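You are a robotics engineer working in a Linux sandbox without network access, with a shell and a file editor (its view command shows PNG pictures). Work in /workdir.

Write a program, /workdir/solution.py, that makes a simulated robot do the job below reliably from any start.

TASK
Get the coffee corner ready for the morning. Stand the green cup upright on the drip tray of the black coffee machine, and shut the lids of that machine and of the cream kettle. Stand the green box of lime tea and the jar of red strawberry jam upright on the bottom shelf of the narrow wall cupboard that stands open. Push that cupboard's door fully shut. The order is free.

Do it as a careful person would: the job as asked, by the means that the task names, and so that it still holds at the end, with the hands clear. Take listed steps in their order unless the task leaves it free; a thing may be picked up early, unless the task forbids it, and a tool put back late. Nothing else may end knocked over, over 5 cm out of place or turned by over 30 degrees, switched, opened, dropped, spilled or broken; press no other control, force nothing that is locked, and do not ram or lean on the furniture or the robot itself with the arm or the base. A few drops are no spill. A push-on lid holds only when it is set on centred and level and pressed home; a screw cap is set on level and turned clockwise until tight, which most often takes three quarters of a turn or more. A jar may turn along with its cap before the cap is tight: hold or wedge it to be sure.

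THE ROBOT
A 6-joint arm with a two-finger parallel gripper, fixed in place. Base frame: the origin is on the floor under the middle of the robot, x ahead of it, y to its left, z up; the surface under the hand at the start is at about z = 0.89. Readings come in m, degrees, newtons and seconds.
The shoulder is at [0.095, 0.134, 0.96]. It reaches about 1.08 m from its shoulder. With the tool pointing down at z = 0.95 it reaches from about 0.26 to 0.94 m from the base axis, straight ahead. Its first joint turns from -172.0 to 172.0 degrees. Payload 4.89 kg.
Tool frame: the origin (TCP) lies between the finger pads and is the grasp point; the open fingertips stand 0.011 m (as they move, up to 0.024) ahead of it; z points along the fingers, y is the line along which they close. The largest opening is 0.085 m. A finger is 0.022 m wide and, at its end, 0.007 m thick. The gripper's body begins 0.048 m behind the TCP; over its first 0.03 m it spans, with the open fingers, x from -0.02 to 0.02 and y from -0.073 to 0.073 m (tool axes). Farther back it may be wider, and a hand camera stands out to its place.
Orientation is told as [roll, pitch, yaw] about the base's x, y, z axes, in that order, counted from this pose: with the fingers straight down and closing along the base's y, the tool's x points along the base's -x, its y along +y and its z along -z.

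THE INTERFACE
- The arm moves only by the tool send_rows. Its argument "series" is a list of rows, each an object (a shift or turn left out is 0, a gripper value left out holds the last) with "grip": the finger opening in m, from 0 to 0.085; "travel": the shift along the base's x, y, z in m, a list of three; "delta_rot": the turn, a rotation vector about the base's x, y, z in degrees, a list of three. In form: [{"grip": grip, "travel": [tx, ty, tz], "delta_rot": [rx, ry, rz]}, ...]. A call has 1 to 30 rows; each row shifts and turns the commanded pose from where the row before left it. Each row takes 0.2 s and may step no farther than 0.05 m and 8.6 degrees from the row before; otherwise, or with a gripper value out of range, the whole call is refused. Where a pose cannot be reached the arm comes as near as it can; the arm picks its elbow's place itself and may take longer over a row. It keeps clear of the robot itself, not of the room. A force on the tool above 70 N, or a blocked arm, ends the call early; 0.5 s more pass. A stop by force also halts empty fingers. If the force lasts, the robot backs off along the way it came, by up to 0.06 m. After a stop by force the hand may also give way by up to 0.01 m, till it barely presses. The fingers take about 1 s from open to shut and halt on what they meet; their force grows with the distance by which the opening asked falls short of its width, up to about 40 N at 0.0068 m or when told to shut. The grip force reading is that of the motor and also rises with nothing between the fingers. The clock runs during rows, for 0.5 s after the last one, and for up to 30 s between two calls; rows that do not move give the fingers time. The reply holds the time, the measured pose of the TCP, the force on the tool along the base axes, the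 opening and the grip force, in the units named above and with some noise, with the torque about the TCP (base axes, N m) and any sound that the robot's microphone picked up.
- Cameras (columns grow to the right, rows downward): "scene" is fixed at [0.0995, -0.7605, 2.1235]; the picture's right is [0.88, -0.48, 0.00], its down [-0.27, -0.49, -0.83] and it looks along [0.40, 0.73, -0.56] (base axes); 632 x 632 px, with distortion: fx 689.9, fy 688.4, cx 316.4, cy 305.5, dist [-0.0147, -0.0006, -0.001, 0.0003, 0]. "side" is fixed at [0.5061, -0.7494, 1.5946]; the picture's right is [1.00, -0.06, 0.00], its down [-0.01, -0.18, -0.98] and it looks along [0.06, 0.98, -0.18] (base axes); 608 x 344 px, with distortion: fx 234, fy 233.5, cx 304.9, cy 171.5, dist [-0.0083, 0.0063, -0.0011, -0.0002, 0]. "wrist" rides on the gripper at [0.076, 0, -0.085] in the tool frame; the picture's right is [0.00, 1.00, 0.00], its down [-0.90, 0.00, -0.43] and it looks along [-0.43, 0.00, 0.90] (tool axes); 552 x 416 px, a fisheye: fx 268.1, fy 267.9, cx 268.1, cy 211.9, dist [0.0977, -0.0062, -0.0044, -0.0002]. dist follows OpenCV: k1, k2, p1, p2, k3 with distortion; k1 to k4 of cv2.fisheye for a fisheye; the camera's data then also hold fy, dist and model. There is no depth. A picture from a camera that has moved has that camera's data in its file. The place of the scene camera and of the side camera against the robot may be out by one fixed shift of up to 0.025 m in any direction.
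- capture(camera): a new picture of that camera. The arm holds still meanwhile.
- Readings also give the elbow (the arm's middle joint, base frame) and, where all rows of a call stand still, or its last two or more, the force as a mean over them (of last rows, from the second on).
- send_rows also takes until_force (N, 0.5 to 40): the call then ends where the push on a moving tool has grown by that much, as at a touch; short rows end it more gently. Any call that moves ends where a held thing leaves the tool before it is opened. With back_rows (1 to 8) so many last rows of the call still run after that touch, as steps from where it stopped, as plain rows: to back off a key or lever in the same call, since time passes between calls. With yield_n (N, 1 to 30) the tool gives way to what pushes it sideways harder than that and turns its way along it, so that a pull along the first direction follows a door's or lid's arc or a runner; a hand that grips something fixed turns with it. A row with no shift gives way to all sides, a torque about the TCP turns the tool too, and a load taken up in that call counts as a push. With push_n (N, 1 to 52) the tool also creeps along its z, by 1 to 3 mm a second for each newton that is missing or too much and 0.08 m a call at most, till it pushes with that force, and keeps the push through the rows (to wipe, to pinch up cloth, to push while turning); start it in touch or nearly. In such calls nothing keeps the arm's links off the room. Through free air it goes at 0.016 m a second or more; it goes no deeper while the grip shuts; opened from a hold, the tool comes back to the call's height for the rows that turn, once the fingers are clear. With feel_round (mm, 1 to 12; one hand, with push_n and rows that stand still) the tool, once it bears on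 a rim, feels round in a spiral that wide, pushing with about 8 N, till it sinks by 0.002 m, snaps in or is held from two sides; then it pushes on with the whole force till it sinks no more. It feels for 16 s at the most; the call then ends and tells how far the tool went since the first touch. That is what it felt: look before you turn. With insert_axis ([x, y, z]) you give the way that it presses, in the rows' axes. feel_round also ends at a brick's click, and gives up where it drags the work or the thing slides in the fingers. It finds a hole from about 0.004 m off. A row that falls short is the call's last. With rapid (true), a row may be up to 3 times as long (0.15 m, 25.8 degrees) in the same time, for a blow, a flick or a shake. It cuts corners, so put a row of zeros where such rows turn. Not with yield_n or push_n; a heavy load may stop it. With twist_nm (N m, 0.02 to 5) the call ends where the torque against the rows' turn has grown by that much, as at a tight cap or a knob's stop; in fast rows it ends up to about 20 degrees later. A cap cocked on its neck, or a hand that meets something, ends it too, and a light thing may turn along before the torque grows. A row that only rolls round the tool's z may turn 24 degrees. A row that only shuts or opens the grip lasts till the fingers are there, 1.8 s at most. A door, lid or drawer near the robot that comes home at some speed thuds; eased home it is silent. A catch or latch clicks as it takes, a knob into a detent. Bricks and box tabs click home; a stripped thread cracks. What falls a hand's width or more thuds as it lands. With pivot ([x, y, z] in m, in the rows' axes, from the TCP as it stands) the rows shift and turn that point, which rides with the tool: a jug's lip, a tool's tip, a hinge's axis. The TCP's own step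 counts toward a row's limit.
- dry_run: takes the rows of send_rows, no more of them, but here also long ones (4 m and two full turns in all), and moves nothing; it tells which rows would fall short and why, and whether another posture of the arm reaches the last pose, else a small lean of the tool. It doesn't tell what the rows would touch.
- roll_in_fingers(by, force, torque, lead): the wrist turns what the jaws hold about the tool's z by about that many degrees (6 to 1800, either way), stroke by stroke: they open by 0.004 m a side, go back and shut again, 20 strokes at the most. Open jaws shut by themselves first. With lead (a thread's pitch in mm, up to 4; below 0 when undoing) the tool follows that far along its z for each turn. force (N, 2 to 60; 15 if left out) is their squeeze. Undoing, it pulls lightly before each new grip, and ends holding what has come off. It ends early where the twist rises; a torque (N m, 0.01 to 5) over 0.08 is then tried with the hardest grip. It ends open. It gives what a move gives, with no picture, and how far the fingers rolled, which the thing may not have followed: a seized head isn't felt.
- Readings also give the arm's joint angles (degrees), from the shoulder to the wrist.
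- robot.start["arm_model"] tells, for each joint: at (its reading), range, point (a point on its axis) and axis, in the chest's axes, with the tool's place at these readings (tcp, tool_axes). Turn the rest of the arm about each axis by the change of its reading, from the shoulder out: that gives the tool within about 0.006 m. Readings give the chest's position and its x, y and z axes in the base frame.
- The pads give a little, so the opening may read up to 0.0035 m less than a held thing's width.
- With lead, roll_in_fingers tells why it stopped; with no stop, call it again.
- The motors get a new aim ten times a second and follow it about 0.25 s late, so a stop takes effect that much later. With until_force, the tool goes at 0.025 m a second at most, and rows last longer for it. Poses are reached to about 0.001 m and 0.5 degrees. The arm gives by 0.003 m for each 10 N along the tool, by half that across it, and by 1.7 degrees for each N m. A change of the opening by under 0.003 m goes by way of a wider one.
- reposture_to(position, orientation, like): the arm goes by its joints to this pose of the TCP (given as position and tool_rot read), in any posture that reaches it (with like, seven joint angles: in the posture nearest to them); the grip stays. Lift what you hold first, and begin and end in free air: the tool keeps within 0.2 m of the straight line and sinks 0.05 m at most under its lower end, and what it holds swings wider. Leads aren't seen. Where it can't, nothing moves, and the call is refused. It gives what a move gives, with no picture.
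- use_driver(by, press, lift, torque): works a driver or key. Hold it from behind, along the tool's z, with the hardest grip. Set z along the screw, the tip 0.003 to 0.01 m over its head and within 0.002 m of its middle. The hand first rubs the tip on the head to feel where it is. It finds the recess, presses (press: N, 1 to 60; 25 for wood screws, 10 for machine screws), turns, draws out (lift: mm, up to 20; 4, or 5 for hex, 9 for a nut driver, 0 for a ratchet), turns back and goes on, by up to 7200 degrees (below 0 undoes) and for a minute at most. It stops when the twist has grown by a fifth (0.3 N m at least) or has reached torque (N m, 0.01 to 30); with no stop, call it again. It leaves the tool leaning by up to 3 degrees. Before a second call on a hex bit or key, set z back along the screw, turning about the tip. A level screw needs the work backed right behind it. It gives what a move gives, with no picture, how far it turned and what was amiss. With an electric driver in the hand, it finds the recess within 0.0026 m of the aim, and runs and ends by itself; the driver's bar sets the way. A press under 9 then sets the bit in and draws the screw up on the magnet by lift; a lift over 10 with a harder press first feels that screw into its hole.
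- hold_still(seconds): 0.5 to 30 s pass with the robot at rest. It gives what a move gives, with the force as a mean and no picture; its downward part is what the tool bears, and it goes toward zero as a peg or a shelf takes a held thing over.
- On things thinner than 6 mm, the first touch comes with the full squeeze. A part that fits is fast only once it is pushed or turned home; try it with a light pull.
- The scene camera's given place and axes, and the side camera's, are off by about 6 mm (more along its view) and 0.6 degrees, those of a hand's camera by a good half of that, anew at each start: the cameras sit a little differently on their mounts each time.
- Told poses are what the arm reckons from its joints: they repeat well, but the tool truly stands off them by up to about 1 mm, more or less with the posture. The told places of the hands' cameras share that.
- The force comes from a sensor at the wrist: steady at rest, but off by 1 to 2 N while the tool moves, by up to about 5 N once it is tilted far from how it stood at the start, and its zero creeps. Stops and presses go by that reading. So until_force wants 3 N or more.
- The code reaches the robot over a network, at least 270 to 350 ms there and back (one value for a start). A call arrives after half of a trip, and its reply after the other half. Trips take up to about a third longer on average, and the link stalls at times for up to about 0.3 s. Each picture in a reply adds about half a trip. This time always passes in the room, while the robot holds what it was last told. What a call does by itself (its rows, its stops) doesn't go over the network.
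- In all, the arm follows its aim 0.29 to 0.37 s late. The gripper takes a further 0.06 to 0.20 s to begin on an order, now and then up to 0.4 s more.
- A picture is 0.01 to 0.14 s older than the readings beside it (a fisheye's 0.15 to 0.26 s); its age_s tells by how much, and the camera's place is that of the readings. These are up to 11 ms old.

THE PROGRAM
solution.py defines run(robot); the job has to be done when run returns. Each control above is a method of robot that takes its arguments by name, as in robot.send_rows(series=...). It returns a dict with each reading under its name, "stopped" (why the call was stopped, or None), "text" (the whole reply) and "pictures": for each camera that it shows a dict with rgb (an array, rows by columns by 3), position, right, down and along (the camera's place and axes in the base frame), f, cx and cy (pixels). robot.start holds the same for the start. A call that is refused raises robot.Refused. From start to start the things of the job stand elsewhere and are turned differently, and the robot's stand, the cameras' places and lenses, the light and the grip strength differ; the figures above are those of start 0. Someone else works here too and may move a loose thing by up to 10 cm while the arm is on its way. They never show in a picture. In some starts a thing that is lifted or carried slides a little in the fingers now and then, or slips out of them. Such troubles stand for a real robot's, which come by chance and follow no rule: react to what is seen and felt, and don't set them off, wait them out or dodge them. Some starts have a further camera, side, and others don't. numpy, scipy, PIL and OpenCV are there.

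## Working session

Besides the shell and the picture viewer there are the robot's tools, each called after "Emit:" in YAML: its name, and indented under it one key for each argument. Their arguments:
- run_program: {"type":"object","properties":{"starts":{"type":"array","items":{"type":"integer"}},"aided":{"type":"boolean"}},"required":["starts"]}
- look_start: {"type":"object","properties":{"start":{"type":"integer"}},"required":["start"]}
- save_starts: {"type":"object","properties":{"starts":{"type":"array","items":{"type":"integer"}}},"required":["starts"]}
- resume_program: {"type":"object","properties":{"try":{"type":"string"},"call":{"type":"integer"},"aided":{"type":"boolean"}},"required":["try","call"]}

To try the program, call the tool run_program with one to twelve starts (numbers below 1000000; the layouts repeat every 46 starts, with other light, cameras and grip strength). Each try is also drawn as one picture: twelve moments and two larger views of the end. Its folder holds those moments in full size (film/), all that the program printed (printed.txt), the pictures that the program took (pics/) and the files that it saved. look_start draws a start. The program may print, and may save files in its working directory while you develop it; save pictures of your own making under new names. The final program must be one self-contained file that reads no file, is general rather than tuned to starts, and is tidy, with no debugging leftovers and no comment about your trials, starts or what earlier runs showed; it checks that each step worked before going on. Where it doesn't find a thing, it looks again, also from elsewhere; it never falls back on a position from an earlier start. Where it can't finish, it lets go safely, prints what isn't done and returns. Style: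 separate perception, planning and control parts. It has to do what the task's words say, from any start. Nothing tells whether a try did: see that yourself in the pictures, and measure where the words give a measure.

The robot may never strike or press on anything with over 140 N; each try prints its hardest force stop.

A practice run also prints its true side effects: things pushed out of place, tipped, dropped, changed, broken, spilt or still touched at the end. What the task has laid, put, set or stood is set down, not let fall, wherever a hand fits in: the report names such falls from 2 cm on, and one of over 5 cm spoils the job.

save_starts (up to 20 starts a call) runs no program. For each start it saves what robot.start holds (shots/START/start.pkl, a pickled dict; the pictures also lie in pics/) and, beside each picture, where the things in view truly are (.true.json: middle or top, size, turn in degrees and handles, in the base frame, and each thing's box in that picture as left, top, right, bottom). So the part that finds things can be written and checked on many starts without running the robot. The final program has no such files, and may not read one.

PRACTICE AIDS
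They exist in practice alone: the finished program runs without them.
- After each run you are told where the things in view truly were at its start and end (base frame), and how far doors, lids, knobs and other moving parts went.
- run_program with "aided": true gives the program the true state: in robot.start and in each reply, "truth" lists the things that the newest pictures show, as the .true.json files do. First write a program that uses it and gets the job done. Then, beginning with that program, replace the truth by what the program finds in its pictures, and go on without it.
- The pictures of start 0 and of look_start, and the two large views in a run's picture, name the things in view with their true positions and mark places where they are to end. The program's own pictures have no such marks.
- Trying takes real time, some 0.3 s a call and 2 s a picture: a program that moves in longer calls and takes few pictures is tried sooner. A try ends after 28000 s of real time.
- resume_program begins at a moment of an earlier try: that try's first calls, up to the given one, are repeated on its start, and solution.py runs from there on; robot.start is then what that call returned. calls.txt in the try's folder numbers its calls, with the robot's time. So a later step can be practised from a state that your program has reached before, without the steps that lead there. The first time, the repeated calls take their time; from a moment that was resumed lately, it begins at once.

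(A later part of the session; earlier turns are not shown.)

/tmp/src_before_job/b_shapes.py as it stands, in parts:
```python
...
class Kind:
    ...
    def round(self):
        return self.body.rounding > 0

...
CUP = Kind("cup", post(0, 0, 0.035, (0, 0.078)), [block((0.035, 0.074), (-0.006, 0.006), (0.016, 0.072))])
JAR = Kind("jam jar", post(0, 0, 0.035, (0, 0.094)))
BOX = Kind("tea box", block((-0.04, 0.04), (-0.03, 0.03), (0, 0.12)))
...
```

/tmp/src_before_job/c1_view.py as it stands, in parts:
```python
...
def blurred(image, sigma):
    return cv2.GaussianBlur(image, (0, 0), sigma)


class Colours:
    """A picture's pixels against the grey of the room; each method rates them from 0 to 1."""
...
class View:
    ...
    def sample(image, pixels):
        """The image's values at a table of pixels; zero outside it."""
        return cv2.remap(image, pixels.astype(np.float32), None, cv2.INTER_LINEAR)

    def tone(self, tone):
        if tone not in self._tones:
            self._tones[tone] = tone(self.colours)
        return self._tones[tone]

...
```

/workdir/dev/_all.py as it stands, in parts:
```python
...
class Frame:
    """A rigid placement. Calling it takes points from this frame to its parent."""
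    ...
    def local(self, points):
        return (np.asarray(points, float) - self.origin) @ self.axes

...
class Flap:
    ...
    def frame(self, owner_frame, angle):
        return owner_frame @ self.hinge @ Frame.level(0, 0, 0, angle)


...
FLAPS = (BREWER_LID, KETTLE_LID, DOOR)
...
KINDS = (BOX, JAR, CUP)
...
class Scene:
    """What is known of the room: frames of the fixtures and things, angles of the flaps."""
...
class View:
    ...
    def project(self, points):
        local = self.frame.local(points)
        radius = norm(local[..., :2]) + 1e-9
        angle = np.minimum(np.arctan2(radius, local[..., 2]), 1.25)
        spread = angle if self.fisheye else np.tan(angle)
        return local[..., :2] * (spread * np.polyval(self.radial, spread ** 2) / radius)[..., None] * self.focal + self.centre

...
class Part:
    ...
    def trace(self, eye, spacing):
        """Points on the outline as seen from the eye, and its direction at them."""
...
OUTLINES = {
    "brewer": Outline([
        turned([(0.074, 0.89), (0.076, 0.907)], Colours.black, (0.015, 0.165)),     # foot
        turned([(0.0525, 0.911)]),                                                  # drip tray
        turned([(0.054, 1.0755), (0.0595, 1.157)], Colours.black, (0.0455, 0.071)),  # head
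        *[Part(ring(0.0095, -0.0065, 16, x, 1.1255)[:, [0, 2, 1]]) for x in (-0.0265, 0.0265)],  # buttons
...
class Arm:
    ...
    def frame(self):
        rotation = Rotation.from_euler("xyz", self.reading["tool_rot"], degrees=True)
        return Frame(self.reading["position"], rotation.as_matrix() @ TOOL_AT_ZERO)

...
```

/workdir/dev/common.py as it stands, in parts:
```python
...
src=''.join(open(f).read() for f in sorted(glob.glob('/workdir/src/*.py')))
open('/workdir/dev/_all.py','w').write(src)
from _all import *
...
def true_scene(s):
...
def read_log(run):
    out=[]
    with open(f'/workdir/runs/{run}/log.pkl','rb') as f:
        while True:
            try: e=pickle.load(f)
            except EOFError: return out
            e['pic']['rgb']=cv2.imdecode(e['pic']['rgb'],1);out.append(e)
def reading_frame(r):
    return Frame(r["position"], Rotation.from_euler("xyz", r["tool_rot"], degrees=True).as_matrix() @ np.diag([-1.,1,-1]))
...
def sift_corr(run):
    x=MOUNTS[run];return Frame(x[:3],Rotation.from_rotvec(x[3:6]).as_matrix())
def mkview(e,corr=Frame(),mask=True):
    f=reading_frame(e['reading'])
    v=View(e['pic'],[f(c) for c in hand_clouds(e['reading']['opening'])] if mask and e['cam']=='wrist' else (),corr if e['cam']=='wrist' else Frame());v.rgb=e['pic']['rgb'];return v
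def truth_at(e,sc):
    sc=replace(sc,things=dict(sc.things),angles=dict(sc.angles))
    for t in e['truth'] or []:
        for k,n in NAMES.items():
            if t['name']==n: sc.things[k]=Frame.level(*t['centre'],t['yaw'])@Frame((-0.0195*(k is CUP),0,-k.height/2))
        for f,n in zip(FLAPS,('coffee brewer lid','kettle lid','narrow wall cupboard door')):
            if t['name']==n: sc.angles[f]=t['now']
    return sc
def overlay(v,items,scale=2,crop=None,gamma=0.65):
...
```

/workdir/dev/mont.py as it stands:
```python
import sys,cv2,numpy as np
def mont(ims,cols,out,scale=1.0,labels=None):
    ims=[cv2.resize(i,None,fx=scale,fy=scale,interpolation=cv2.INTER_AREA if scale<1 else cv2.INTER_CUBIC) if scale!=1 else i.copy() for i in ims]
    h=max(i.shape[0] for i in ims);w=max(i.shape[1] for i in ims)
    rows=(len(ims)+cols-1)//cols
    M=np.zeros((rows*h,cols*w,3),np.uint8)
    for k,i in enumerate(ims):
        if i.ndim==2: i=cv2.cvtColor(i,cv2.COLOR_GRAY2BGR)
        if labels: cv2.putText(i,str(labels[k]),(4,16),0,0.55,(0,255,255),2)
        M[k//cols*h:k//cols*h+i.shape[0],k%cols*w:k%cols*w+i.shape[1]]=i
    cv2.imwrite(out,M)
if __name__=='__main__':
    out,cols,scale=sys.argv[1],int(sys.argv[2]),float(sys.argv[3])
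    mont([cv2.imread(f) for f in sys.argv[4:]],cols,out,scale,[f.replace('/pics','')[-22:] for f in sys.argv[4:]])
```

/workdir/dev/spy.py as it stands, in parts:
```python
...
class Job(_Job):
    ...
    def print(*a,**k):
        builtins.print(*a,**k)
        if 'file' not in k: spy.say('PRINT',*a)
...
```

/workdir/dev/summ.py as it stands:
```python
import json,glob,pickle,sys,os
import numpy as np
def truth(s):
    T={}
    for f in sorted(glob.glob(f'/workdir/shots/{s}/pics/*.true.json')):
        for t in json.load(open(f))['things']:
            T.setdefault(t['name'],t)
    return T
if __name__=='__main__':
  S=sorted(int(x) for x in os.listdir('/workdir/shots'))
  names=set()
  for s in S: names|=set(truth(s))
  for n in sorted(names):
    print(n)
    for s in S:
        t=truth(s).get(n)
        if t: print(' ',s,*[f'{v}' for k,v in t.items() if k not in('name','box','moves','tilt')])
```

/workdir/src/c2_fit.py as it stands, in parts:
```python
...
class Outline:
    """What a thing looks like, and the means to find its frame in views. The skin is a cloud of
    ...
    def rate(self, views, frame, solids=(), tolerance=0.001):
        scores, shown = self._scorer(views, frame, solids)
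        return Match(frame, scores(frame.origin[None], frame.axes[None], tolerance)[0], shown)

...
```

```bash
cd /workdir; grep -v "^  #" runs/007_start19/calls.log | cut -c1-200; echo; grep -v "^  #" runs/007_start0/calls.log | cut -c1-200
```

```text
   NOTICE box [-0.119 -0.235  0.89 ] y100 e1/-0d | jar [-0.269 -0.111  0.89 ] y45 e2 | cup [-0.438 -0.15   0.89 ] y-7 e3/-3d 2.9s
SURVEY [0.7554 0.0482 0.    ] -45.27 brewer [-0.301   0.0236  0.    ] -6.4 kettle [-0.096   0.1443  0.    ] -10.1 [76, 74, 91] mount 0.8 [[0.755, 0.051, 1.481]]
   NOTICE box [-0.119 -0.235  0.89 ] y100 e1/-0d | jar [-0.269 -0.111  0.89 ] y45 e2 | cup [-0.438 -0.15   0.89 ] y-7 e3/-3d 0.2s
   ANGLE coffee machine's lid 0 [-0.0]
   NOTICE box [-0.119 -0.235  0.89 ] y100 e1/-0d | jar [-0.269 -0.111  0.89 ] y45 e2 | cup [-0.438 -0.15   0.89 ] y-7 e3/-3d 0.2s
   ANGLE kettle's lid 0 [-0.0]
   NOTICE box [-0.119 -0.235  0.89 ] y100 e1/-0d | jar [-0.269 -0.111  0.89 ] y45 e2 | cup [-0.438 -0.15   0.89 ] y-7 e3/-3d 1.0s
PLAN tea box h100 p27 [-0.145  0.095  1.497] room 24 cpu 26
   NOTICE box [-0.119 -0.235  0.89 ] y100 e1/-0d | jar [-0.269 -0.111  0.89 ] y45 e2 | cup [-0.438 -0.15   0.89 ] y-7 e3/-3d 0.5s
   NOTICE box [-0.119 -0.235  0.89 ] y100 e1/-0d | jar [-0.269 -0.111  0.89 ] y45 e2 | cup [-0.442 -0.147  0.89 ] y-3 e6/1d 0.4s
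   NOTICE box [-0.112 -0.235  0.89 ] y89 e8/-12d | jar [-0.269 -0.111  0.89 ] y45 e2 | cup [-0.442 -0.147  0.89 ] y-3 e6/1d 0.9s
   NOTICE box [-0.119 -0.233  0.89 ] y100 e1/-0d | jar [-0.269 -0.111  0.89 ] y45 e2 | cup [-0.446 -0.147  0.89 ] y1 e10/5d 0.6s
     TRUTH lime tea box moved [0.003 0.003 0.   ] in hand [0.011 0.    0.029] was [0.013 0.001 0.025] tilt 0 foot 0.89
   HOLD tea box  [0. 0. 0.] 0.0  e3/-1d
   HOLD tea box  [0. 0. 0.] 0.0  e2/-1d
   HOLD tea box  [0. 0. 0.] 0.0  e2/-1d
   NOTICE box [-0.147  0.102  1.497] y96 e5/5d | jar [-0.269 -0.111  0.89 ] y45 e2 | cup [-0.446 -0.147  0.89 ] y1 e10/5d 0.2s
   NOTICE box [-0.147  0.102  1.497] y96 e5/5d | jar [-0.269 -0.111  0.89 ] y45 e2 | cup [-0.437 -0.151  0.89 ] y-7 e3/-3d 0.9s
PLAN jam jar h105 p30 [-0.285  0.09   1.497] room 24 cpu 33
   NOTICE box [-0.147  0.102  1.497] y96 e5/5d | jar [-0.269 -0.111  0.89 ] y45 e2 | cup [-0.44 -0.15  0.89] y-3 e3/1d 1.2s
   NOTICE box [-0.147  0.102  1.497] y96 e5/5d | jar [-0.271 -0.112  0.89 ] y45 e1 | cup [-0.44 -0.15  0.89] y-3 e3/1d 1.1s
   NOTICE box [-0.147  0.102  1.497] y96 e5/5d | jar [-0.271 -0.112  0.89 ] y45 e1 | cup [-0.44 -0.15  0.89] y-3 e3/1d 0.4s
   NOTICE box [-0.147  0.102  1.497] y96 e5/5d | jar [-0.271 -0.112  0.89 ] y45 e1 | cup [-0.44 -0.15  0.89] y-3 e3/1d 1.0s
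   HOLD jam jar  [0. 0. 0.] 0.0  e1
   HOLD jam jar  [0. 0. 0.] 0.0  e1
   HOLD jam jar  [0. 0. 0.] 0.0  e0
   NOTICE box [-0.124  0.104  1.497] y64 e22/-27d BIGERR | jar [-0.285  0.09   1.497] y44 e0 | cup [-0.44 -0.15  0.89] y-3 e3/1d 1.0s
   NOTICE box [-0.124  0.104  1.497] y64 e22/-27d BIGERR | jar [-0.285  0.09   1.497] y44 e0 | cup [-0.437 -0.151  0.89 ] y-7 e3/-3d 0.2s
PLAN cup h35 p35 [-0.301  0.024  0.912] room 18 cpu 41
   NOTICE box [-0.124  0.104  1.497] y64 e22/-27d BIGERR | jar [-0.285  0.09   1.497] y44 e0 | cup [-0.437 -0.151  0.89 ] y-7 e3/-3d 0.3s
   NOTICE box [-0.124  0.104  1.497] y64 e22/-27d BIGERR | jar [-0.285  0.09   1.497] y44 e0 | cup [-0.437 -0.151  0.89 ] y-7 e3/-3d 0.3s
   HOLD cup  [0. 0. 0.] 0.0  e3/-3d
   HOLD cup  [0. 0. 0.] 0.0  e3/-3d
   HOLD cup  [0. 0. 0.] 0.0  e2/-3d
   NOTICE box [-0.124  0.104  1.497] y64 e22/-27d BIGERR | jar [-0.285  0.09   1.497] y44 e0 | cup [-0.301  0.023  0.912] y25 e3/1d 0.8s
   NOTICE box [-0.124  0.104  1.497] y64 e22/-27d BIGERR | jar [-0.285  0.09   1.497] y44 e0 | cup [-0.301  0.023  0.912] y25 e3/1d 1.0s
   ANGLE cupboard door 23 [22.5]
   NOTICE box [-0.124  0.104  1.497] y64 e22/-27d BIGERR | jar [-0.285  0.09   1.497] y44 e0 | cup [-0.301  0.023  0.912] y25 e3/1d 0.5s
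   ANGLE cupboard door 0 [-0.0]
   NOTICE box [-0.124  0.104  1.497] y64 e22/-27d BIGERR | jar [-0.285  0.09   1.497] y44 e0 | cup [-0.301  0.023  0.912] y21 e2/-3d 0.2s
   ANGLE coffee machine's lid 0 [-0.0]
   ANGLE kettle's lid 0 [-0.0]
PRINT The coffee corner is ready.
cpu 49

   NOTICE box [-0.228 -0.233  0.89 ] y-143 e1/0d | jar [-0.355 -0.121  0.89 ] y45 e1 | cup [-0.473 -0.052  0.89 ] y-95 e2/3d 5.2s
SURVEY [0.8619 0.0157 0.    ] -44.92 brewer [-0.3008  0.0238  0.    ] -6.3 kettle [-0.0954  0.1443  0.    ] -10.1 [75, 75, 90] mount 0.78 [[0.861, 0.016, 1.481]]
   NOTICE box [-0.228 -0.233  0.89 ] y-143 e1/0d | jar [-0.355 -0.121  0.89 ] y45 e1 | cup [-0.474 -0.05   0.89 ] y-95 e1/3d 0.7s
   ANGLE coffee machine's lid 0 [-0.0]
   NOTICE box [-0.228 -0.233  0.89 ] y-143 e1/0d | jar [-0.355 -0.121  0.89 ] y45 e1 | cup [-0.474 -0.05   0.89 ] y-95 e1/3d 0.6s
   ANGLE kettle's lid 0 [-0.0]
   NOTICE box [-0.228 -0.233  0.89 ] y-143 e1/0d | jar [-0.355 -0.121  0.89 ] y45 e1 | cup [-0.474 -0.05   0.89 ] y-95 e1/3d 2.7s
PLAN jam jar h35 p27 [-0.16   0.09   1.497] room 16 cpu 31
   NOTICE box [-0.228 -0.233  0.89 ] y-143 e1/0d | jar [-0.358 -0.121  0.89 ] y45 e1 | cup [-0.474 -0.05   0.89 ] y-95 e1/3d 2.4s
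     TRUTH jam jar moved [0.024 0.068 0.   ] in hand [0.034 0.071 0.138] was [0.077 0.001 0.173] tilt 0 foot 0.89
   NOTICE box [-0.228 -0.233  0.89 ] y-143 e1/0d | jar [-0.388 -0.056  0.89 ] y45 e0 | cup [-0.474 -0.05   0.89 ] y-95 e1/3d 1.2s
PRINT Could not pick up the jam jar: things are not where they were.
   NOTICE box [-0.228 -0.233  0.89 ] y-143 e1/0d | jar [-0.385 -0.056  0.89 ] y45 e2 | cup [-0.474 -0.05   0.89 ] y-95 e1/3d 2.6s
PLAN jam jar h155 p27 [-0.16   0.09   1.497] room 17 cpu 40
   NOTICE box [-0.228 -0.233  0.89 ] y-143 e1/0d | jar [-0.385 -0.056  0.89 ] y45 e2 | cup [-0.474 -0.05   0.89 ] y-95 e1/3d 2.1s
   NOTICE box [-0.228 -0.233  0.89 ] y-143 e1/0d | jar [-0.386 -0.055  0.89 ] y45 e2 | cup [-0.474 -0.05   0.89 ] y-95 e1/3d 1.6s
   NOTICE box [-0.228 -0.233  0.89 ] y-143 e1/0d | jar [-0.395 -0.053  0.89 ] y45 e8 | cup [-0.591 -0.078  0.89 ] y-155 e134/-57d BIGERR 0.8s
   NOTICE box [-0.228 -0.233  0.89 ] y-143 e1/0d | jar [-0.395 -0.053  0.89 ] y45 e8 | cup? [-0.591 -0.078  0.89 ] y-155 e134/-57d BIGERR 0.9s
   HOLD jam jar  [0. 0. 0.] 0.0  e8
   HOLD jam jar SLID [ 0.004  0.    -0.006] 2.9  e2
PRINT Could not set down the jam jar: there is no room for the hand.
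PRINT Could not set down the jam jar: there is no room for the hand.
   HOLD jam jar  [0. 0. 0.] 0.0  e2
   HOLD jam jar  [0. 0. 0.] 0.0  e1
     TRUTH coffee cup moved [-0.004  0.006  0.   ] in hand [ 0.06   0.097 -0.046] was [ 0.057  0.091 -0.043] tilt 0 foot 0.89
   NOTICE box [-0.228 -0.233  0.89 ] y-143 e1/0d | jar [-0.37 -0.09  0.89] y-65 e1 | cup [-0.48  -0.049  0.89 ] y-111 e4/-13d 2.3s
   NOTICE box [-0.228 -0.233  0.89 ] y-143 e1/0d | jar [-0.367 -0.089  0.89 ] y-65 e2 | cup [-0.48  -0.049  0.89 ] y-95 e2/3d 2.3s
PLAN jam jar h175 p27 [-0.16   0.09   1.497] room 17 cpu 55
   NOTICE box [-0.228 -0.233  0.89 ] y-143 e1/0d | jar [-0.368 -0.087  0.89 ] y-65 e3 | cup [-0.48  -0.049  0.89 ] y-95 e2/3d 1.6s
   NOTICE box [-0.228 -0.233  0.89 ] y-143 e1/0d | jar? [-0.368 -0.087  0.89 ] y-65 e3 | cup [-0.48  -0.049  0.89 ] y-95 e2/3d 2.1s
PRINT Could not pick up the jam jar: things are not where they were.
   NOTICE box [-0.228 -0.233  0.89 ] y-143 e1/0d | jar [-0.368 -0.087  0.89 ] y-65 e3 | cup [-0.48  -0.049  0.89 ] y-95 e2/3d 3.0s
PLAN jam jar h175 p27 [-0.16   0.09   1.497] room 17 cpu 63
   NOTICE box [-0.228 -0.233  0.89 ] y-143 e1/0d | jar [-0.368 -0.087  0.89 ] y-65 e3 | cup [-0.48  -0.049  0.89 ] y-95 e2/3d 2.4s
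   NOTICE box [-0.228 -0.233  0.89 ] y-143 e1/0d | jar? [-0.368 -0.087  0.89 ] y-65 e3 | cup [-0.48  -0.049  0.89 ] y-95 e2/3d 2.2s
PRINT Could not pick up the jam jar: things are not where they were.
   NOTICE box [-0.228 -0.233  0.89 ] y-143 e1/0d | jar [-0.368 -0.087  0.89 ] y-65 e3 | cup [-0.48  -0.049  0.89 ] y-95 e2/3d 3.5s
PLAN jam jar h175 p27 [-0.16   0.09   1.497] room 17 cpu 72
   NOTICE box [-0.228 -0.233  0.89 ] y-143 e1/0d | jar [-0.368 -0.087  0.89 ] y-65 e3 | cup [-0.48  -0.049  0.89 ] y-95 e2/3d 2.1s
   NOTICE box [-0.228 -0.233  0.89 ] y-143 e1/0d | jar? [-0.368 -0.087  0.89 ] y-65 e3 | cup [-0.48  -0.049  0.89 ] y-95 e2/3d 2.4s
PRINT Could not pick up the jam jar: things are not where they were.
   NOTICE box [-0.228 -0.233  0.89 ] y-143 e1/0d | jar [-0.368 -0.087  0.89 ] y-65 e3 | cup [-0.48  -0.049  0.89 ] y-95 e2/3d 4.3s
PLAN jam jar h175 p27 [-0.16   0.09   1.497] room 17 cpu 83
   NOTICE box [-0.228 -0.233  0.89 ] y-143 e1/0d | jar [-0.368 -0.087  0.89 ] y-65 e3 | cup [-0.48  -0.049  0.89 ] y-95 e2/3d 2.4s
   NOTICE box [-0.228 -0.233  0.89 ] y-143 e1/0d | jar? [-0.368 -0.087  0.89 ] y-65 e3 | cup [-0.48  -0.049  0.89 ] y-95 e2/3d 2.0s
PRINT Could not pick up the jam jar: things are not where they were.
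   NOTICE box [-0.228 -0.233  0.89 ] y-143 e1/0d | jar [-0.368 -0.087  0.89 ] y-65 e3 | cup [-0.48  -0.049  0.89 ] y-95 e2/3d 2.9s
PLAN jam jar h175 p27 [-0.16   0.09   1.497] room 17 cpu 91
   NOTICE box [-0.228 -0.233  0.89 ] y-143 e1/0d | jar [-0.368 -0.087  0.89 ] y-65 e3 | cup [-0.48  -0.049  0.89 ] y-95 e2/3d 2.1s
   NOTICE box [-0.228 -0.233  0.89 ] y-143 e1/0d | jar? [-0.368 -0.087  0.89 ] y-65 e3 | cup [-0.48  -0.049  0.89 ] y-95 e2/3d 2.1s
PRINT Could not pick up the jam jar: things are not where they were.
   NOTICE box [-0.228 -0.233  0.89 ] y-143 e1/0d | jar [-0.368 -0.087  0.89 ] y-65 e3 | cup [-0.48  -0.049  0.89 ] y-95 e2/3d 2.3s
PLAN tea box h37 p90 [-0.22 -0.19  0.89] room 18 cpu 99
   NOTICE box [-0.228 -0.233  0.89 ] y-143 e1/0d | jar [-0.373 -0.082  0.89 ] y-65 e10 | cup [-0.48  -0.049  0.89 ] y-95 e2/3d 0.9s
   NOTICE box [-0.229 -0.232  0.89 ] y-143 e0/-0d | jar [-0.375 -0.08   0.89 ] y-65 e12 BIGERR | cup [-0.48  -0.049  0.89 ] y-95 e2/3d 0.8s
   NOTICE box [-0.229 -0.232  0.89 ] y-143 e0/-0d | jar [-0.368 -0.091  0.89 ] y-65 e0 | cup [-0.48  -0.049  0.89 ] y-95 e2/3d 1.0s
   NOTICE box [-0.229 -0.232  0.89 ] y-143 e0/-0d | jar [-0.368 -0.091  0.89 ] y-65 e0 | cup [-0.48  -0.049  0.89 ] y-95 e2/3d 1.4s
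   HOLD tea box  [0. 0. 0.] 0.0  e0/0d
   HOLD tea box  [0. 0. 0.] 0.0  e1/0d
   HOLD tea box  [0. 0. 0.] 0.0  e1/0d
   NOTICE box [-0.222 -0.189  0.89 ] y164 e1/-1d | jar [-0.368 -0.091  0.89 ] y-65 e0 | cup [-0.48  -0.049  0.89 ] y-95 e2/3d 0.5s
   NOTICE box [-0.22  -0.189  0.89 ] y165 e1/-0d | jar [-0.367 -0.089  0.89 ] y-65 e2 | cup [-0.48  -0.049  0.89 ] y-95 e2/3d 1.2s
PLAN tea box h165 p27 [-0.175  0.095  1.497] room 18 cpu 107
   NOTICE box [-0.22  -0.189  0.89 ] y165 e1/-0d | jar [-0.367 -0.089  0.89 ] y-65 e2 | cup [-0.48  -0.049  0.89 ] y-95 e2/3d 1.1s
   NOTICE box [-0.179 -0.188  0.89 ] y157 e42/-8d BIGERR | jar [-0.367 -0.089  0.89 ] y-65 e2 | cup [-0.48  -0.049  0.89 ] y-95 e2/3d 2.4s
PRINT Could not pick up the tea box: things are not where they were.
   NOTICE box [-0.22  -0.189  0.89 ] y165 e1/0d | jar [-0.367 -0.089  0.89 ] y-65 e2 | cup [-0.48  -0.049  0.89 ] y-95 e2/3d 2.4s
PLAN tea box h165 p27 [-0.175  0.095  1.497] room 18 cpu 115
   NOTICE box [-0.221 -0.187  0.89 ] y163 e2/-1d | jar [-0.367 -0.089  0.89 ] y-65 e2 | cup [-0.48  -0.049  0.89 ] y-95 e2/3d 1.1s
   NOTICE box [-0.221 -0.185  0.89 ] y159 e4/-6d | jar [-0.367 -0.089  0.89 ] y-65 e2 | cup [-0.48  -0.049  0.89 ] y-95 e2/3d 2.5s
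   NOTICE box [-0.22  -0.179  0.89 ] y150 e10/-15d | jar [-0.367 -0.089  0.89 ] y-65 e2 | cup [-0.48  -0.049  0.89 ] y-95 e2/3d 0.3s
   NOTICE box [-0.223 -0.187  0.89 ] y163 e3/-1d | jar [-0.367 -0.089  0.89 ] y-65 e2 | cup [-0.48  -0.049  0.89 ] y-95 e2/3d 0.4s
     TRUTH lime tea box moved [-0.001  0.004  0.   ] in hand [0.012 0.001 0.028] was [0.014 0.002 0.024] tilt 0 foot 0.89
   HOLD tea box  [0. 0. 0.] 0.0  e3/-2d
   HOLD tea box  [0. 0. 0.] 0.0  e3/-2d
   HOLD tea box  [0. 0. 0.] 0.0  e3/-2d
   NOTICE box [-0.168  0.097  1.497] y55 e6/-9d | jar [-0.367 -0.089  0.89 ] y-65 e2 | cup [-0.48  -0.049  0.89 ] y-95 e2/3d 0.3s
   NOTICE box [-0.168  0.097  1.497] y55 e6/-9d | jar [-0.367 -0.089  0.89 ] y-65 e2 | cup [-0.48  -0.049  0.89 ] y-95 e2/3d 1.5s
PLAN cup h55 p40 [-0.301  0.024  0.912] room 8 cpu 275
   NOTICE box [-0.168  0.097  1.497] y55 e6/-9d | jar [-0.371 -0.09   0.89 ] y-65 e2 | cup [-0.48  -0.049  0.89 ] y-95 e2/3d 0.8s
   NOTICE box [-0.168  0.097  1.497] y55 e6/-9d | jar [-0.371 -0.09   0.89 ] y-65 e2 | cup [-0.48  -0.049  0.89 ] y-95 e2/3d 1.0s
   NOTICE box [-0.168  0.097  1.497] y55 e6/-9d | jar [-0.371 -0.09   0.89 ] y-65 e2 | cup [-0.48  -0.049  0.89 ] y-95 e2/3d 1.0s
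   HOLD cup  [0. 0. 0.] 0.0  e1/3d
   HOLD cup SLID [-0.003 -0.     0.   ] 9.1  e5/4d
PRINT Could not set down the cup: there is no room for the hand.
PRINT Could not set down the cup: there is no room for the hand.
   HOLD cup SLID [-0.006  0.001  0.008] 16.8  e9/4d
   HOLD cup SLID [ 0.006 -0.002 -0.01 ] 13.3  e8/1d
   HOLD cup SLID [-0.005  0.002  0.008] 9.1  e7/3d
PRINT Could not set down the cup: it keeps sliding.
   HOLD cup  [0. 0. 0.] 0.0  e7/1d
   HOLD cup SLID [ 0.005  0.001 -0.008] 8.6  e8/2d
   HOLD cup  [0. 0. 0.] 0.0  e8/2d
     TRUTH coffee cup moved [ 0.     0.003 -0.009] in hand [ 0.028 -0.008  0.009] was [ 0.021 -0.009  0.003] tilt 0 foot 0.89
   NOTICE box [-0.168  0.097  1.497] y55 e6/-9d | jar [-0.371 -0.09   0.89 ] y-65 e2 | cup [-0.466 -0.091  0.89 ] y-165 e3/2d 1.1s
   NOTICE box [-0.168  0.097  1.497] y55 e6/-9d | jar [-0.368 -0.09   0.89 ] y-65 e1 | cup [-0.464 -0.092  0.89 ] y-169 e1/-2d 2.1s
PLAN cup h35 p90 [-0.17 -0.09  0.89] room 11 cpu 489
   NOTICE box [-0.168  0.097  1.497] y55 e6/-9d | jar [-0.368 -0.09   0.89 ] y-65 e1 | cup [-0.464 -0.092  0.89 ] y-169 e1/-2d 0.5s
   NOTICE box [-0.168  0.097  1.497] y55 e6/-9d | jar [-0.368 -0.09   0.89 ] y-65 e1 | cup [-0.464 -0.092  0.89 ] y-169 e1/-2d 1.0s
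   NOTICE box [-0.168  0.097  1.497] y55 e6/-9d | jar [-0.368 -0.09   0.89 ] y-65 e1 | cup [-0.464 -0.092  0.89 ] y-169 e1/-2d 1.1s
   NOTICE box [-0.168  0.097  1.497] y55 e6/-9d | jar [-0.368 -0.09   0.89 ] y-65 e1 | cup [-0.465 -0.091  0.89 ] y-169 e2/-2d 0.8s
   HOLD cup SLID [-0.005  0.001  0.027] 6.8  e26/-2d BIGERR
PRINT Could not pick up the cup: nothing bears it.
   HOLD cup  [0. 0. 0.] 0.0  e26/-2d BIGERR
   HOLD cup SLID [-0.002  0.    -0.008] 4.5  e19/-2d BIGERR
   HOLD cup  [0. 0. 0.] 0.0  e19/-2d BIGERR
   NOTICE box [-0.168  0.097  1.497] y55 e6/-9d | jar [-0.369 -0.088  0.89 ] y-65 e2 | cup [-0.175 -0.083  0.89 ] y90 e2/-2d 0.9s
   NOTICE box [-0.168  0.097  1.497] y55 e6/-9d | jar [-0.369 -0.088  0.89 ] y-65 e2 | cup [-0.175 -0.083  0.89 ] y74 e6/-18d 1.1s
PLAN cup h55 p35 [-0.301  0.024  0.912] room 11 cpu 665
   NOTICE box [-0.168  0.097  1.497] y55 e6/-9d | jar [-0.369 -0.088  0.89 ] y-65 e2 | cup [-0.175 -0.083  0.89 ] y94 e2/2d 0.9s
   NOTICE box [-0.168  0.097  1.497] y55 e6/-9d | jar [-0.369 -0.088  0.89 ] y-65 e2 | cup [-0.174 -0.084  0.89 ] y94 e1/2d 1.0s
   NOTICE box [-0.168  0.097  1.497] y55 e6/-9d | jar [-0.369 -0.088  0.89 ] y-65 e2 | cup [-0.174 -0.084  0.89 ] y94 e1/2d 0.9s
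   NOTICE box [-0.168  0.097  1.497] y55 e6/-9d | jar [-0.369 -0.088  0.89 ] y-65 e2 | cup [-0.174 -0.084  0.89 ] y94 e1/2d 0.3s
   HOLD cup  [0. 0. 0.] 0.0  e1/2d
   HOLD cup  [0. 0. 0.] 0.0  e1/3d
   HOLD cup  [0. 0. 0.] 0.0  e2/3d
   NOTICE box [-0.168  0.097  1.497] y55 e6/-9d | jar [-0.369 -0.088  0.89 ] y-65 e2 | cup [-0.302  0.027  0.912] y159 e3/-1d 1.1s
   NOTICE box [-0.168  0.097  1.497] y55 e6/-9d | jar [-0.369 -0.088  0.89 ] y-65 e2 | cup [-0.302  0.027  0.912] y159 e3/-1d 0.9s
   ANGLE cupboard door 22 [22.4]
   NOTICE box [-0.168  0.097  1.497] y55 e6/-9d | jar [-0.369 -0.088  0.89 ] y-65 e2 | cup [-0.302  0.027  0.912] y159 e3/-1d 0.1s
   ANGLE cupboard door 0 [-0.0]
   NOTICE box [-0.168  0.097  1.497] y55 e6/-9d | jar [-0.369 -0.088  0.89 ] y-65 e2 | cup [-0.3    0.026  0.912] y163 e1/3d 0.4s
   ANGLE coffee machine's lid 0 [-0.0]
   ANGLE kettle's lid 0 [-0.0]
   NOTICE box [-0.168  0.097  1.497] y55 e6/-9d | jar [-0.369 -0.088  0.89 ] y-65 e2 | cup [-0.3    0.026  0.912] y163 e1/3d 0.4s
   ANGLE coffee machine's lid 0 [-0.0]
   ANGLE kettle's lid 0 [-0.0]
   NOTICE box [-0.168  0.097  1.497] y55 e6/-9d | jar [-0.369 -0.088  0.89 ] y-65 e2 | cup [-0.3    0.026  0.912] y163 e1/3d 0.4s
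   ANGLE coffee machine's lid 0 [-0.0]
   ANGLE kettle's lid 0 [-0.0]
PRINT Not done: the jam jar is not in its place.
cpu 677
```

```bash
cd /workdir; python3 - <<'EOF'
p='/workdir/dev/common.py';s=open(p).read()
s=s.replace("e['pic']['rgb']=cv2.imdecode(e['pic']['rgb'],1);out.append(e)","e['run']=run;e['pic']['rgb']=cv2.imdecode(e['pic']['rgb'],1) if e['pic']['rgb'] is not None else cv2.imread(f\"/workdir/runs/{run}/pics/{e['n']:03d}_{e['cam']}.png\")[...,::-1].copy();out.append(e)")
s=s.replace("open('/workdir/dev/_all.py','w').write(src)","if open('/workdir/dev/_all.py').read()!=src: open('/workdir/dev/_all.py','w').write(src)")
s+='''
BYNAME={k.name:k for k in KINDS+FLAPS}
def believed(e):
    st=e['state'];F=lambda x:x and Frame(*x)
    return Scene(F(st['kitchen']),F(st['brewer']),F(st['kettle']),{BYNAME[n]:a for n,a in st['angles'].items()},{BYNAME[n]:F(f) for n,f in st['things'].items()})
def logview(e): return mkview(e,Frame(*e['state']['mount']) if 'state' in e else sift_corr(e['run']))
'''
open(p,'w').write(s)
EOF
cat > dev/show.py <<'EOF'
from common import *
# usage: show.py run:n,n,n ...   red = truth, green = belief after the picture
ims=[];labs=[]
for a in sys.argv[1:]:
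    run,ns=a.split(':');L=[e for e in read_log(run)];sc=true_scene(int(run.split('start')[1]))
    for i,e in enumerate(L):
        sc=truth_at(e,sc)
        if str(e['n']) in ns.split(','):
            nx=L[min(i+1,len(L)-1)];b=believed(nx);v=logview(e)
            if nx['state']['held'] and e['state']['held']: b.things[BYNAME[nx['state']['held']]]=reading_frame(e['reading'])@Frame(*nx['state']['hold'])
            v.rgb=v.rgb.copy();im=overlay(v,[],1.5)[::-1,::-1].copy()
            for s_,c in ((sc,(0,0,255)),(b,(0,255,0))):
                for k,f in s_.things.items():
                    for part in OUTLINES[k].parts:
                        p,d=part.trace(f.local(v.frame.origin),OUTLINES[k].spacing*1.5)
                        for u in (v.project(f(p))+.5)*1.5-.5: cv2.circle(im,(int(u[0]*16),int(u[1]*16)),12,c,-1,cv2.LINE_AA,4)
            ims.append(im[::-1,::-1][:,100:-100].copy());labs.append(f"{run} {e['n']}")
mont(ims,3,'/tmp/m.png',1.0,labs)
EOF
grep -n "capture\|BIGERR\|jar?\|SLID" runs/007_start0/calls.log | grep -B1 "BIGERR\|jar?\|SLID" | cut -c1-90 | grep capture | awk '{print $2,$5}' | tr '\n' ' '
```

```text
#53 pick_up>approach #55 pick_up>approach #62 set_down>line_up>has_slid>has_slid #77 pick_up>approach #84 pick_up>approach #91 pick_up>approach #98 pick_up>approach #105 pick_up>approach #112 pick_up>approach #137 pick_up>approach #181 set_down>line_up>has_slid>has_slid #185 set_down>line_up>has_slid>has_slid #187 set_down>line_up>has_slid>has_slid #189 set_down>line_up>has_slid>has_slid #193 set_down>has_slid>has_slid #213 pick_up>has_slid>has_slid #220 set_down>line_up>has_slid>has_slid #222 set_down>has_slid>has_slid #224 set_down>has_slid>has_slid 
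```

```bash
cd /workdir; python3 dev/show.py 007_start0:53,77,137,181,185,213
```

```text
[ WARN:0@0.531] global loadsave.cpp:275 findDecoder imread_('/workdir/runs/007_start0/pics/005_wrist.png'): can't open/read file: check file path/integrity
Traceback (most recent call last):
  File "/workdir/dev/show.py", line 5, in <module>
    run,ns=a.split(':');L=[e for e in read_log(run)];sc=true_scene(int(run.split('start')[1]))
                                      ~~~~~~~~^^^^^
  File "/workdir/dev/common.py", line 26, in read_log
    e['run']=run;e['pic']['rgb']=cv2.imdecode(e['pic']['rgb'],1) if e['pic']['rgb'] is not None else cv2.imread(f"/workdir/runs/{run}/pics/{e['n']:03d}_{e['cam']}.png")[...,::-1].copy();out.append(e)
                                                                                                     ~~~~~~~~~~~~~~~~~~~~~~~~~~~~~~~~~~~~~~~~~~~~~~~~~~~~~~~~~~~~~~~~~~~^^^^^^^^^^
TypeError: 'NoneType' object is not subscriptable
```

View /tmp/m.png

```text
The path /tmp/m.png does not exist. Please provide a valid path.
```

```bash
cd /workdir; ls runs/007_start0/pics | grep png | tr '\n' ' '; echo; ls runs/007_start19/pics | grep png| tr '\n' ' '; du -sh runs; df -h /workdir | tail -1; grep -c capture runs/007_start*/calls.log; ls /tmp
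```

```text
000_scene.png 000_side.png 000_wrist.png 001_wrist.png 002_scene.png 003_side.png 006_wrist.png 008_wrist.png 011_wrist.png 013_wrist.png 018_wrist.png 034_wrist.png 048_wrist.png 050_wrist.png 055_wrist.png 058_wrist.png 064_wrist.png 066_wrist.png 069_wrist.png 071_wrist.png 074_wrist.png 078_wrist.png 082_wrist.png 086_wrist.png 088_wrist.png 093_wrist.png 096_wrist.png 098_wrist.png 101_wrist.png 104_wrist.png 107_wrist.png 110_wrist.png 113_wrist.png 116_wrist.png 118_wrist.png 122_wrist.png 124_wrist.png 126_wrist.png 130_wrist.png 132_wrist.png 135_wrist.png 138_wrist.png 141_wrist.png 143_wrist.png 145_wrist.png 147_wrist.png 154_wrist.png 156_wrist.png 158_wrist.png 162_wrist.png 165_wrist.png 167_wrist.png 170_wrist.png 174_wrist.png 176_wrist.png 178_wrist.png 180_wrist.png 182_wrist.png 188_wrist.png 192_wrist.png 195_wrist.png 199_wrist.png 201_wrist.png 205_wrist.png 207_wrist.png 209_wrist.png 213_wrist.png 219_wrist.png 223_wrist.png 225_wrist.png 227_wrist.png 230_wrist.png 232_wrist.png 234_wrist.png 238_wrist.png 240_wrist.png 243_wrist.png 245_wrist.png 247_wrist.png 249_wrist.png 253_wrist.png 261_wrist.png 263_wrist.png 265_wrist.png 270_wrist.png 273_wrist.png 276_wrist.png 278_wrist.png 280_wrist.png 282_wrist.png 286_wrist.png 289_wrist.png 291_wrist.png 296_wrist.png 308_wrist.png 318_wrist.png 320_wrist.png 322_wrist.png 324_wrist.png 
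000_scene.png 000_wrist.png 001_wrist.png 002_scene.png 005_wrist.png 007_wrist.png 010_wrist.png 015_wrist.png 019_wrist.png 038_wrist.png 051_wrist.png 054_wrist.png 057_wrist.png 059_wrist.png 062_wrist.png 064_wrist.png 071_wrist.png 075_wrist.png 078_wrist.png 083_wrist.png 085_wrist.png 088_wrist.png 090_wrist.png 092_wrist.png 095_wrist.png 099_wrist.png 103_wrist.png 106_wrist.png 110_wrist.png 113_wrist.png 118_wrist.png 120_wrist.png 124_wrist.png 128_wrist.png 130_wrist.png 135_wrist.png 148_wrist.png 161_wrist.png 165_wrist.png 411M	runs
/dev/vda        252G  1.9G   80G   3% /
runs/007_start0/calls.log:96
runs/007_start19/calls.log:37
a.txt
b.txt
bash_jobs.1000
bash_tool_2b67c165-1cc3-403a-babf-948f8979276c
src_before_job
t.py
```

```bash
cd /workdir; python3 - <<'EOF'
p='/workdir/dev/common.py';s=open(p).read()
s=s.replace("""cv2.imread(f"/workdir/runs/{run}/pics/{e['n']:03d}_{e['cam']}.png")""","cv2.imread(pics[len(out)])").replace("    out=[]\n    with open(f'/workdir/runs","    out=[];pics=[p for p in sorted(glob.glob(f'/workdir/runs/{run}/pics/*.png')) if '/000_' not in p]\n    with open(f'/workdir/runs")
open(p,'w').write(s)
EOF
python3 dev/show.py 007_start0:53,77,137,181,185,213; sed -n 1,12p runs/007_start0/calls.txt | cut -c1-150; grep capture runs/007_start0/calls.log | head -7
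```

```text
1 0.2 s capture
2 1.0 s capture
3 1.5 s capture
4 14.9 s send_rows
5 15.3 s capture
6 18.9 s send_rows
7 19.2 s capture
8 23.0 s send_rows
9 23.3 s capture
10 28.0 s send_rows
11 28.3 s capture
12 31.1 s send_rows
  #1 capture wrist survey>survey>get_bearings
  #2 capture scene survey>survey>get_bearings>room_views
  #3 capture side survey>survey>get_bearings>room_views
  #5 capture wrist survey>survey
  #7 capture wrist survey>survey
  #9 capture wrist survey>survey
  #11 capture wrist survey>survey
```

View /tmp/m.png

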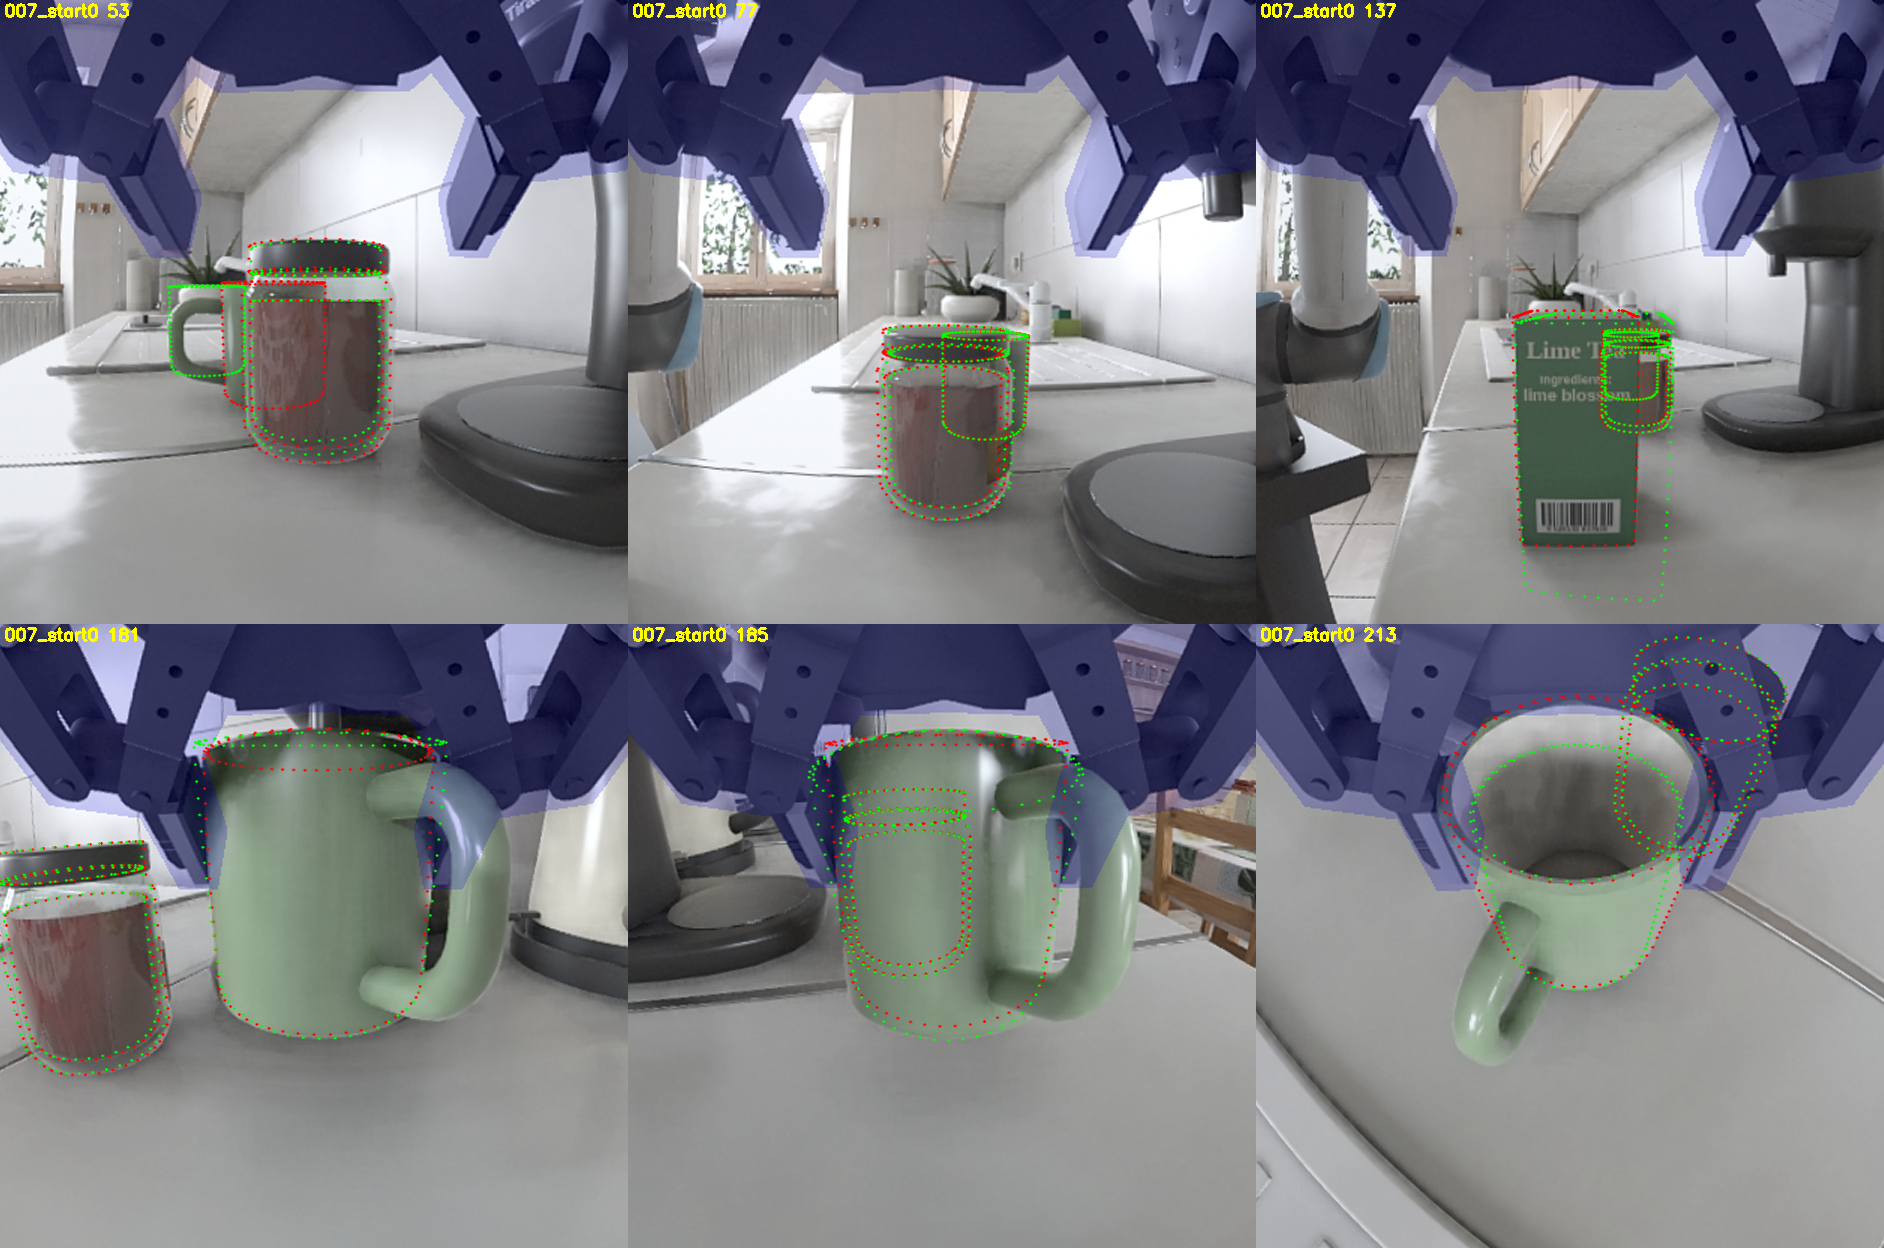

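```bash
cd /workdir; cat > dev/t1.py <<'EOF'
from common import *
L=read_log('007_start0');sc=true_scene(0);ims=[]
for e in L:
    sc=truth_at(e,sc)
    k={53:JAR,77:JAR,137:BOX,181:CUP,185:CUP,213:CUP}.get(e['n'])
    if k:
        v=logview(e);o=OUTLINES[k];f=sc.things[k]
        print(e['n'],k.name,o.rate([v],f).score,replace(o,skin=None).rate([v],f).score,[round(float(Outline([p],o.spacing).rate([v],f).score),2) for p in o.parts],o.rate([v],f).shown)
        px=v.project(f((0,0,0.04)))[None,None];print('   rgb',v.sample(blurred(v.rgb.astype(np.float32),4),px),'green',v.sample(blurred(v.colours.green,4),px),'warm',v.sample(blurred(v.colours.warm,4),px),v.sample(blurred(v.colours.light,4),px))
        ims.append((np.dstack([v.tone(Colours.pale_green),v.tone(Colours.deep_green),v.tone(Colours.jam)])*255).astype(np.uint8)[::-1,::-1])
mont(ims,3,'/tmp/m.png')
EOF
python3 dev/t1.py
```

```text
53 jam jar 0.5744471950198438 0.5744471950198438 [0.55, 0.56, 0.61, 0.59] 1.0
   rgb [[[55.368 37.367 36.341]]] green [[-0.341]] warm [[0.374]] [[0.453]]
77 jam jar 0.13588440577448957 0.13588440577448957 [0.1, 0.16, 0.24, 0.05] 1.0
   rgb [[[53.939 44.25  43.063]]] green [[-0.159]] warm [[0.177]] [[0.41]]
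137 tea box 0.37227022465241394 0.37227022465241394 [0.45, 0.22] 1.0
   rgb [[[32.81  49.749 35.744]]] green [[0.672]] warm [[-0.117]] [[0.452]]
181 cup 0.3567232194558249 0.3567232194558249 [0.5, 0.18] 0.7417582417582418
   rgb [[[78.396 96.582 74.958]]] green [[0.391]] warm [[0.046]] [[0.779]]
185 cup 0.3392880344554374 0.3392880344554374 [0.36, 0.31] 0.6593406593406593
   rgb [[[79.878 95.465 78.301]]] green [[0.33]] warm [[0.016]] [[0.86]]
213 cup 0.500173957184207 0.500173957184207 [0.36, 0.89] 0.39378238341968913
   rgb [[[26.534 24.641 21.918]]] green [[-0.006]] warm [[0.151]] [[0.236]]
```

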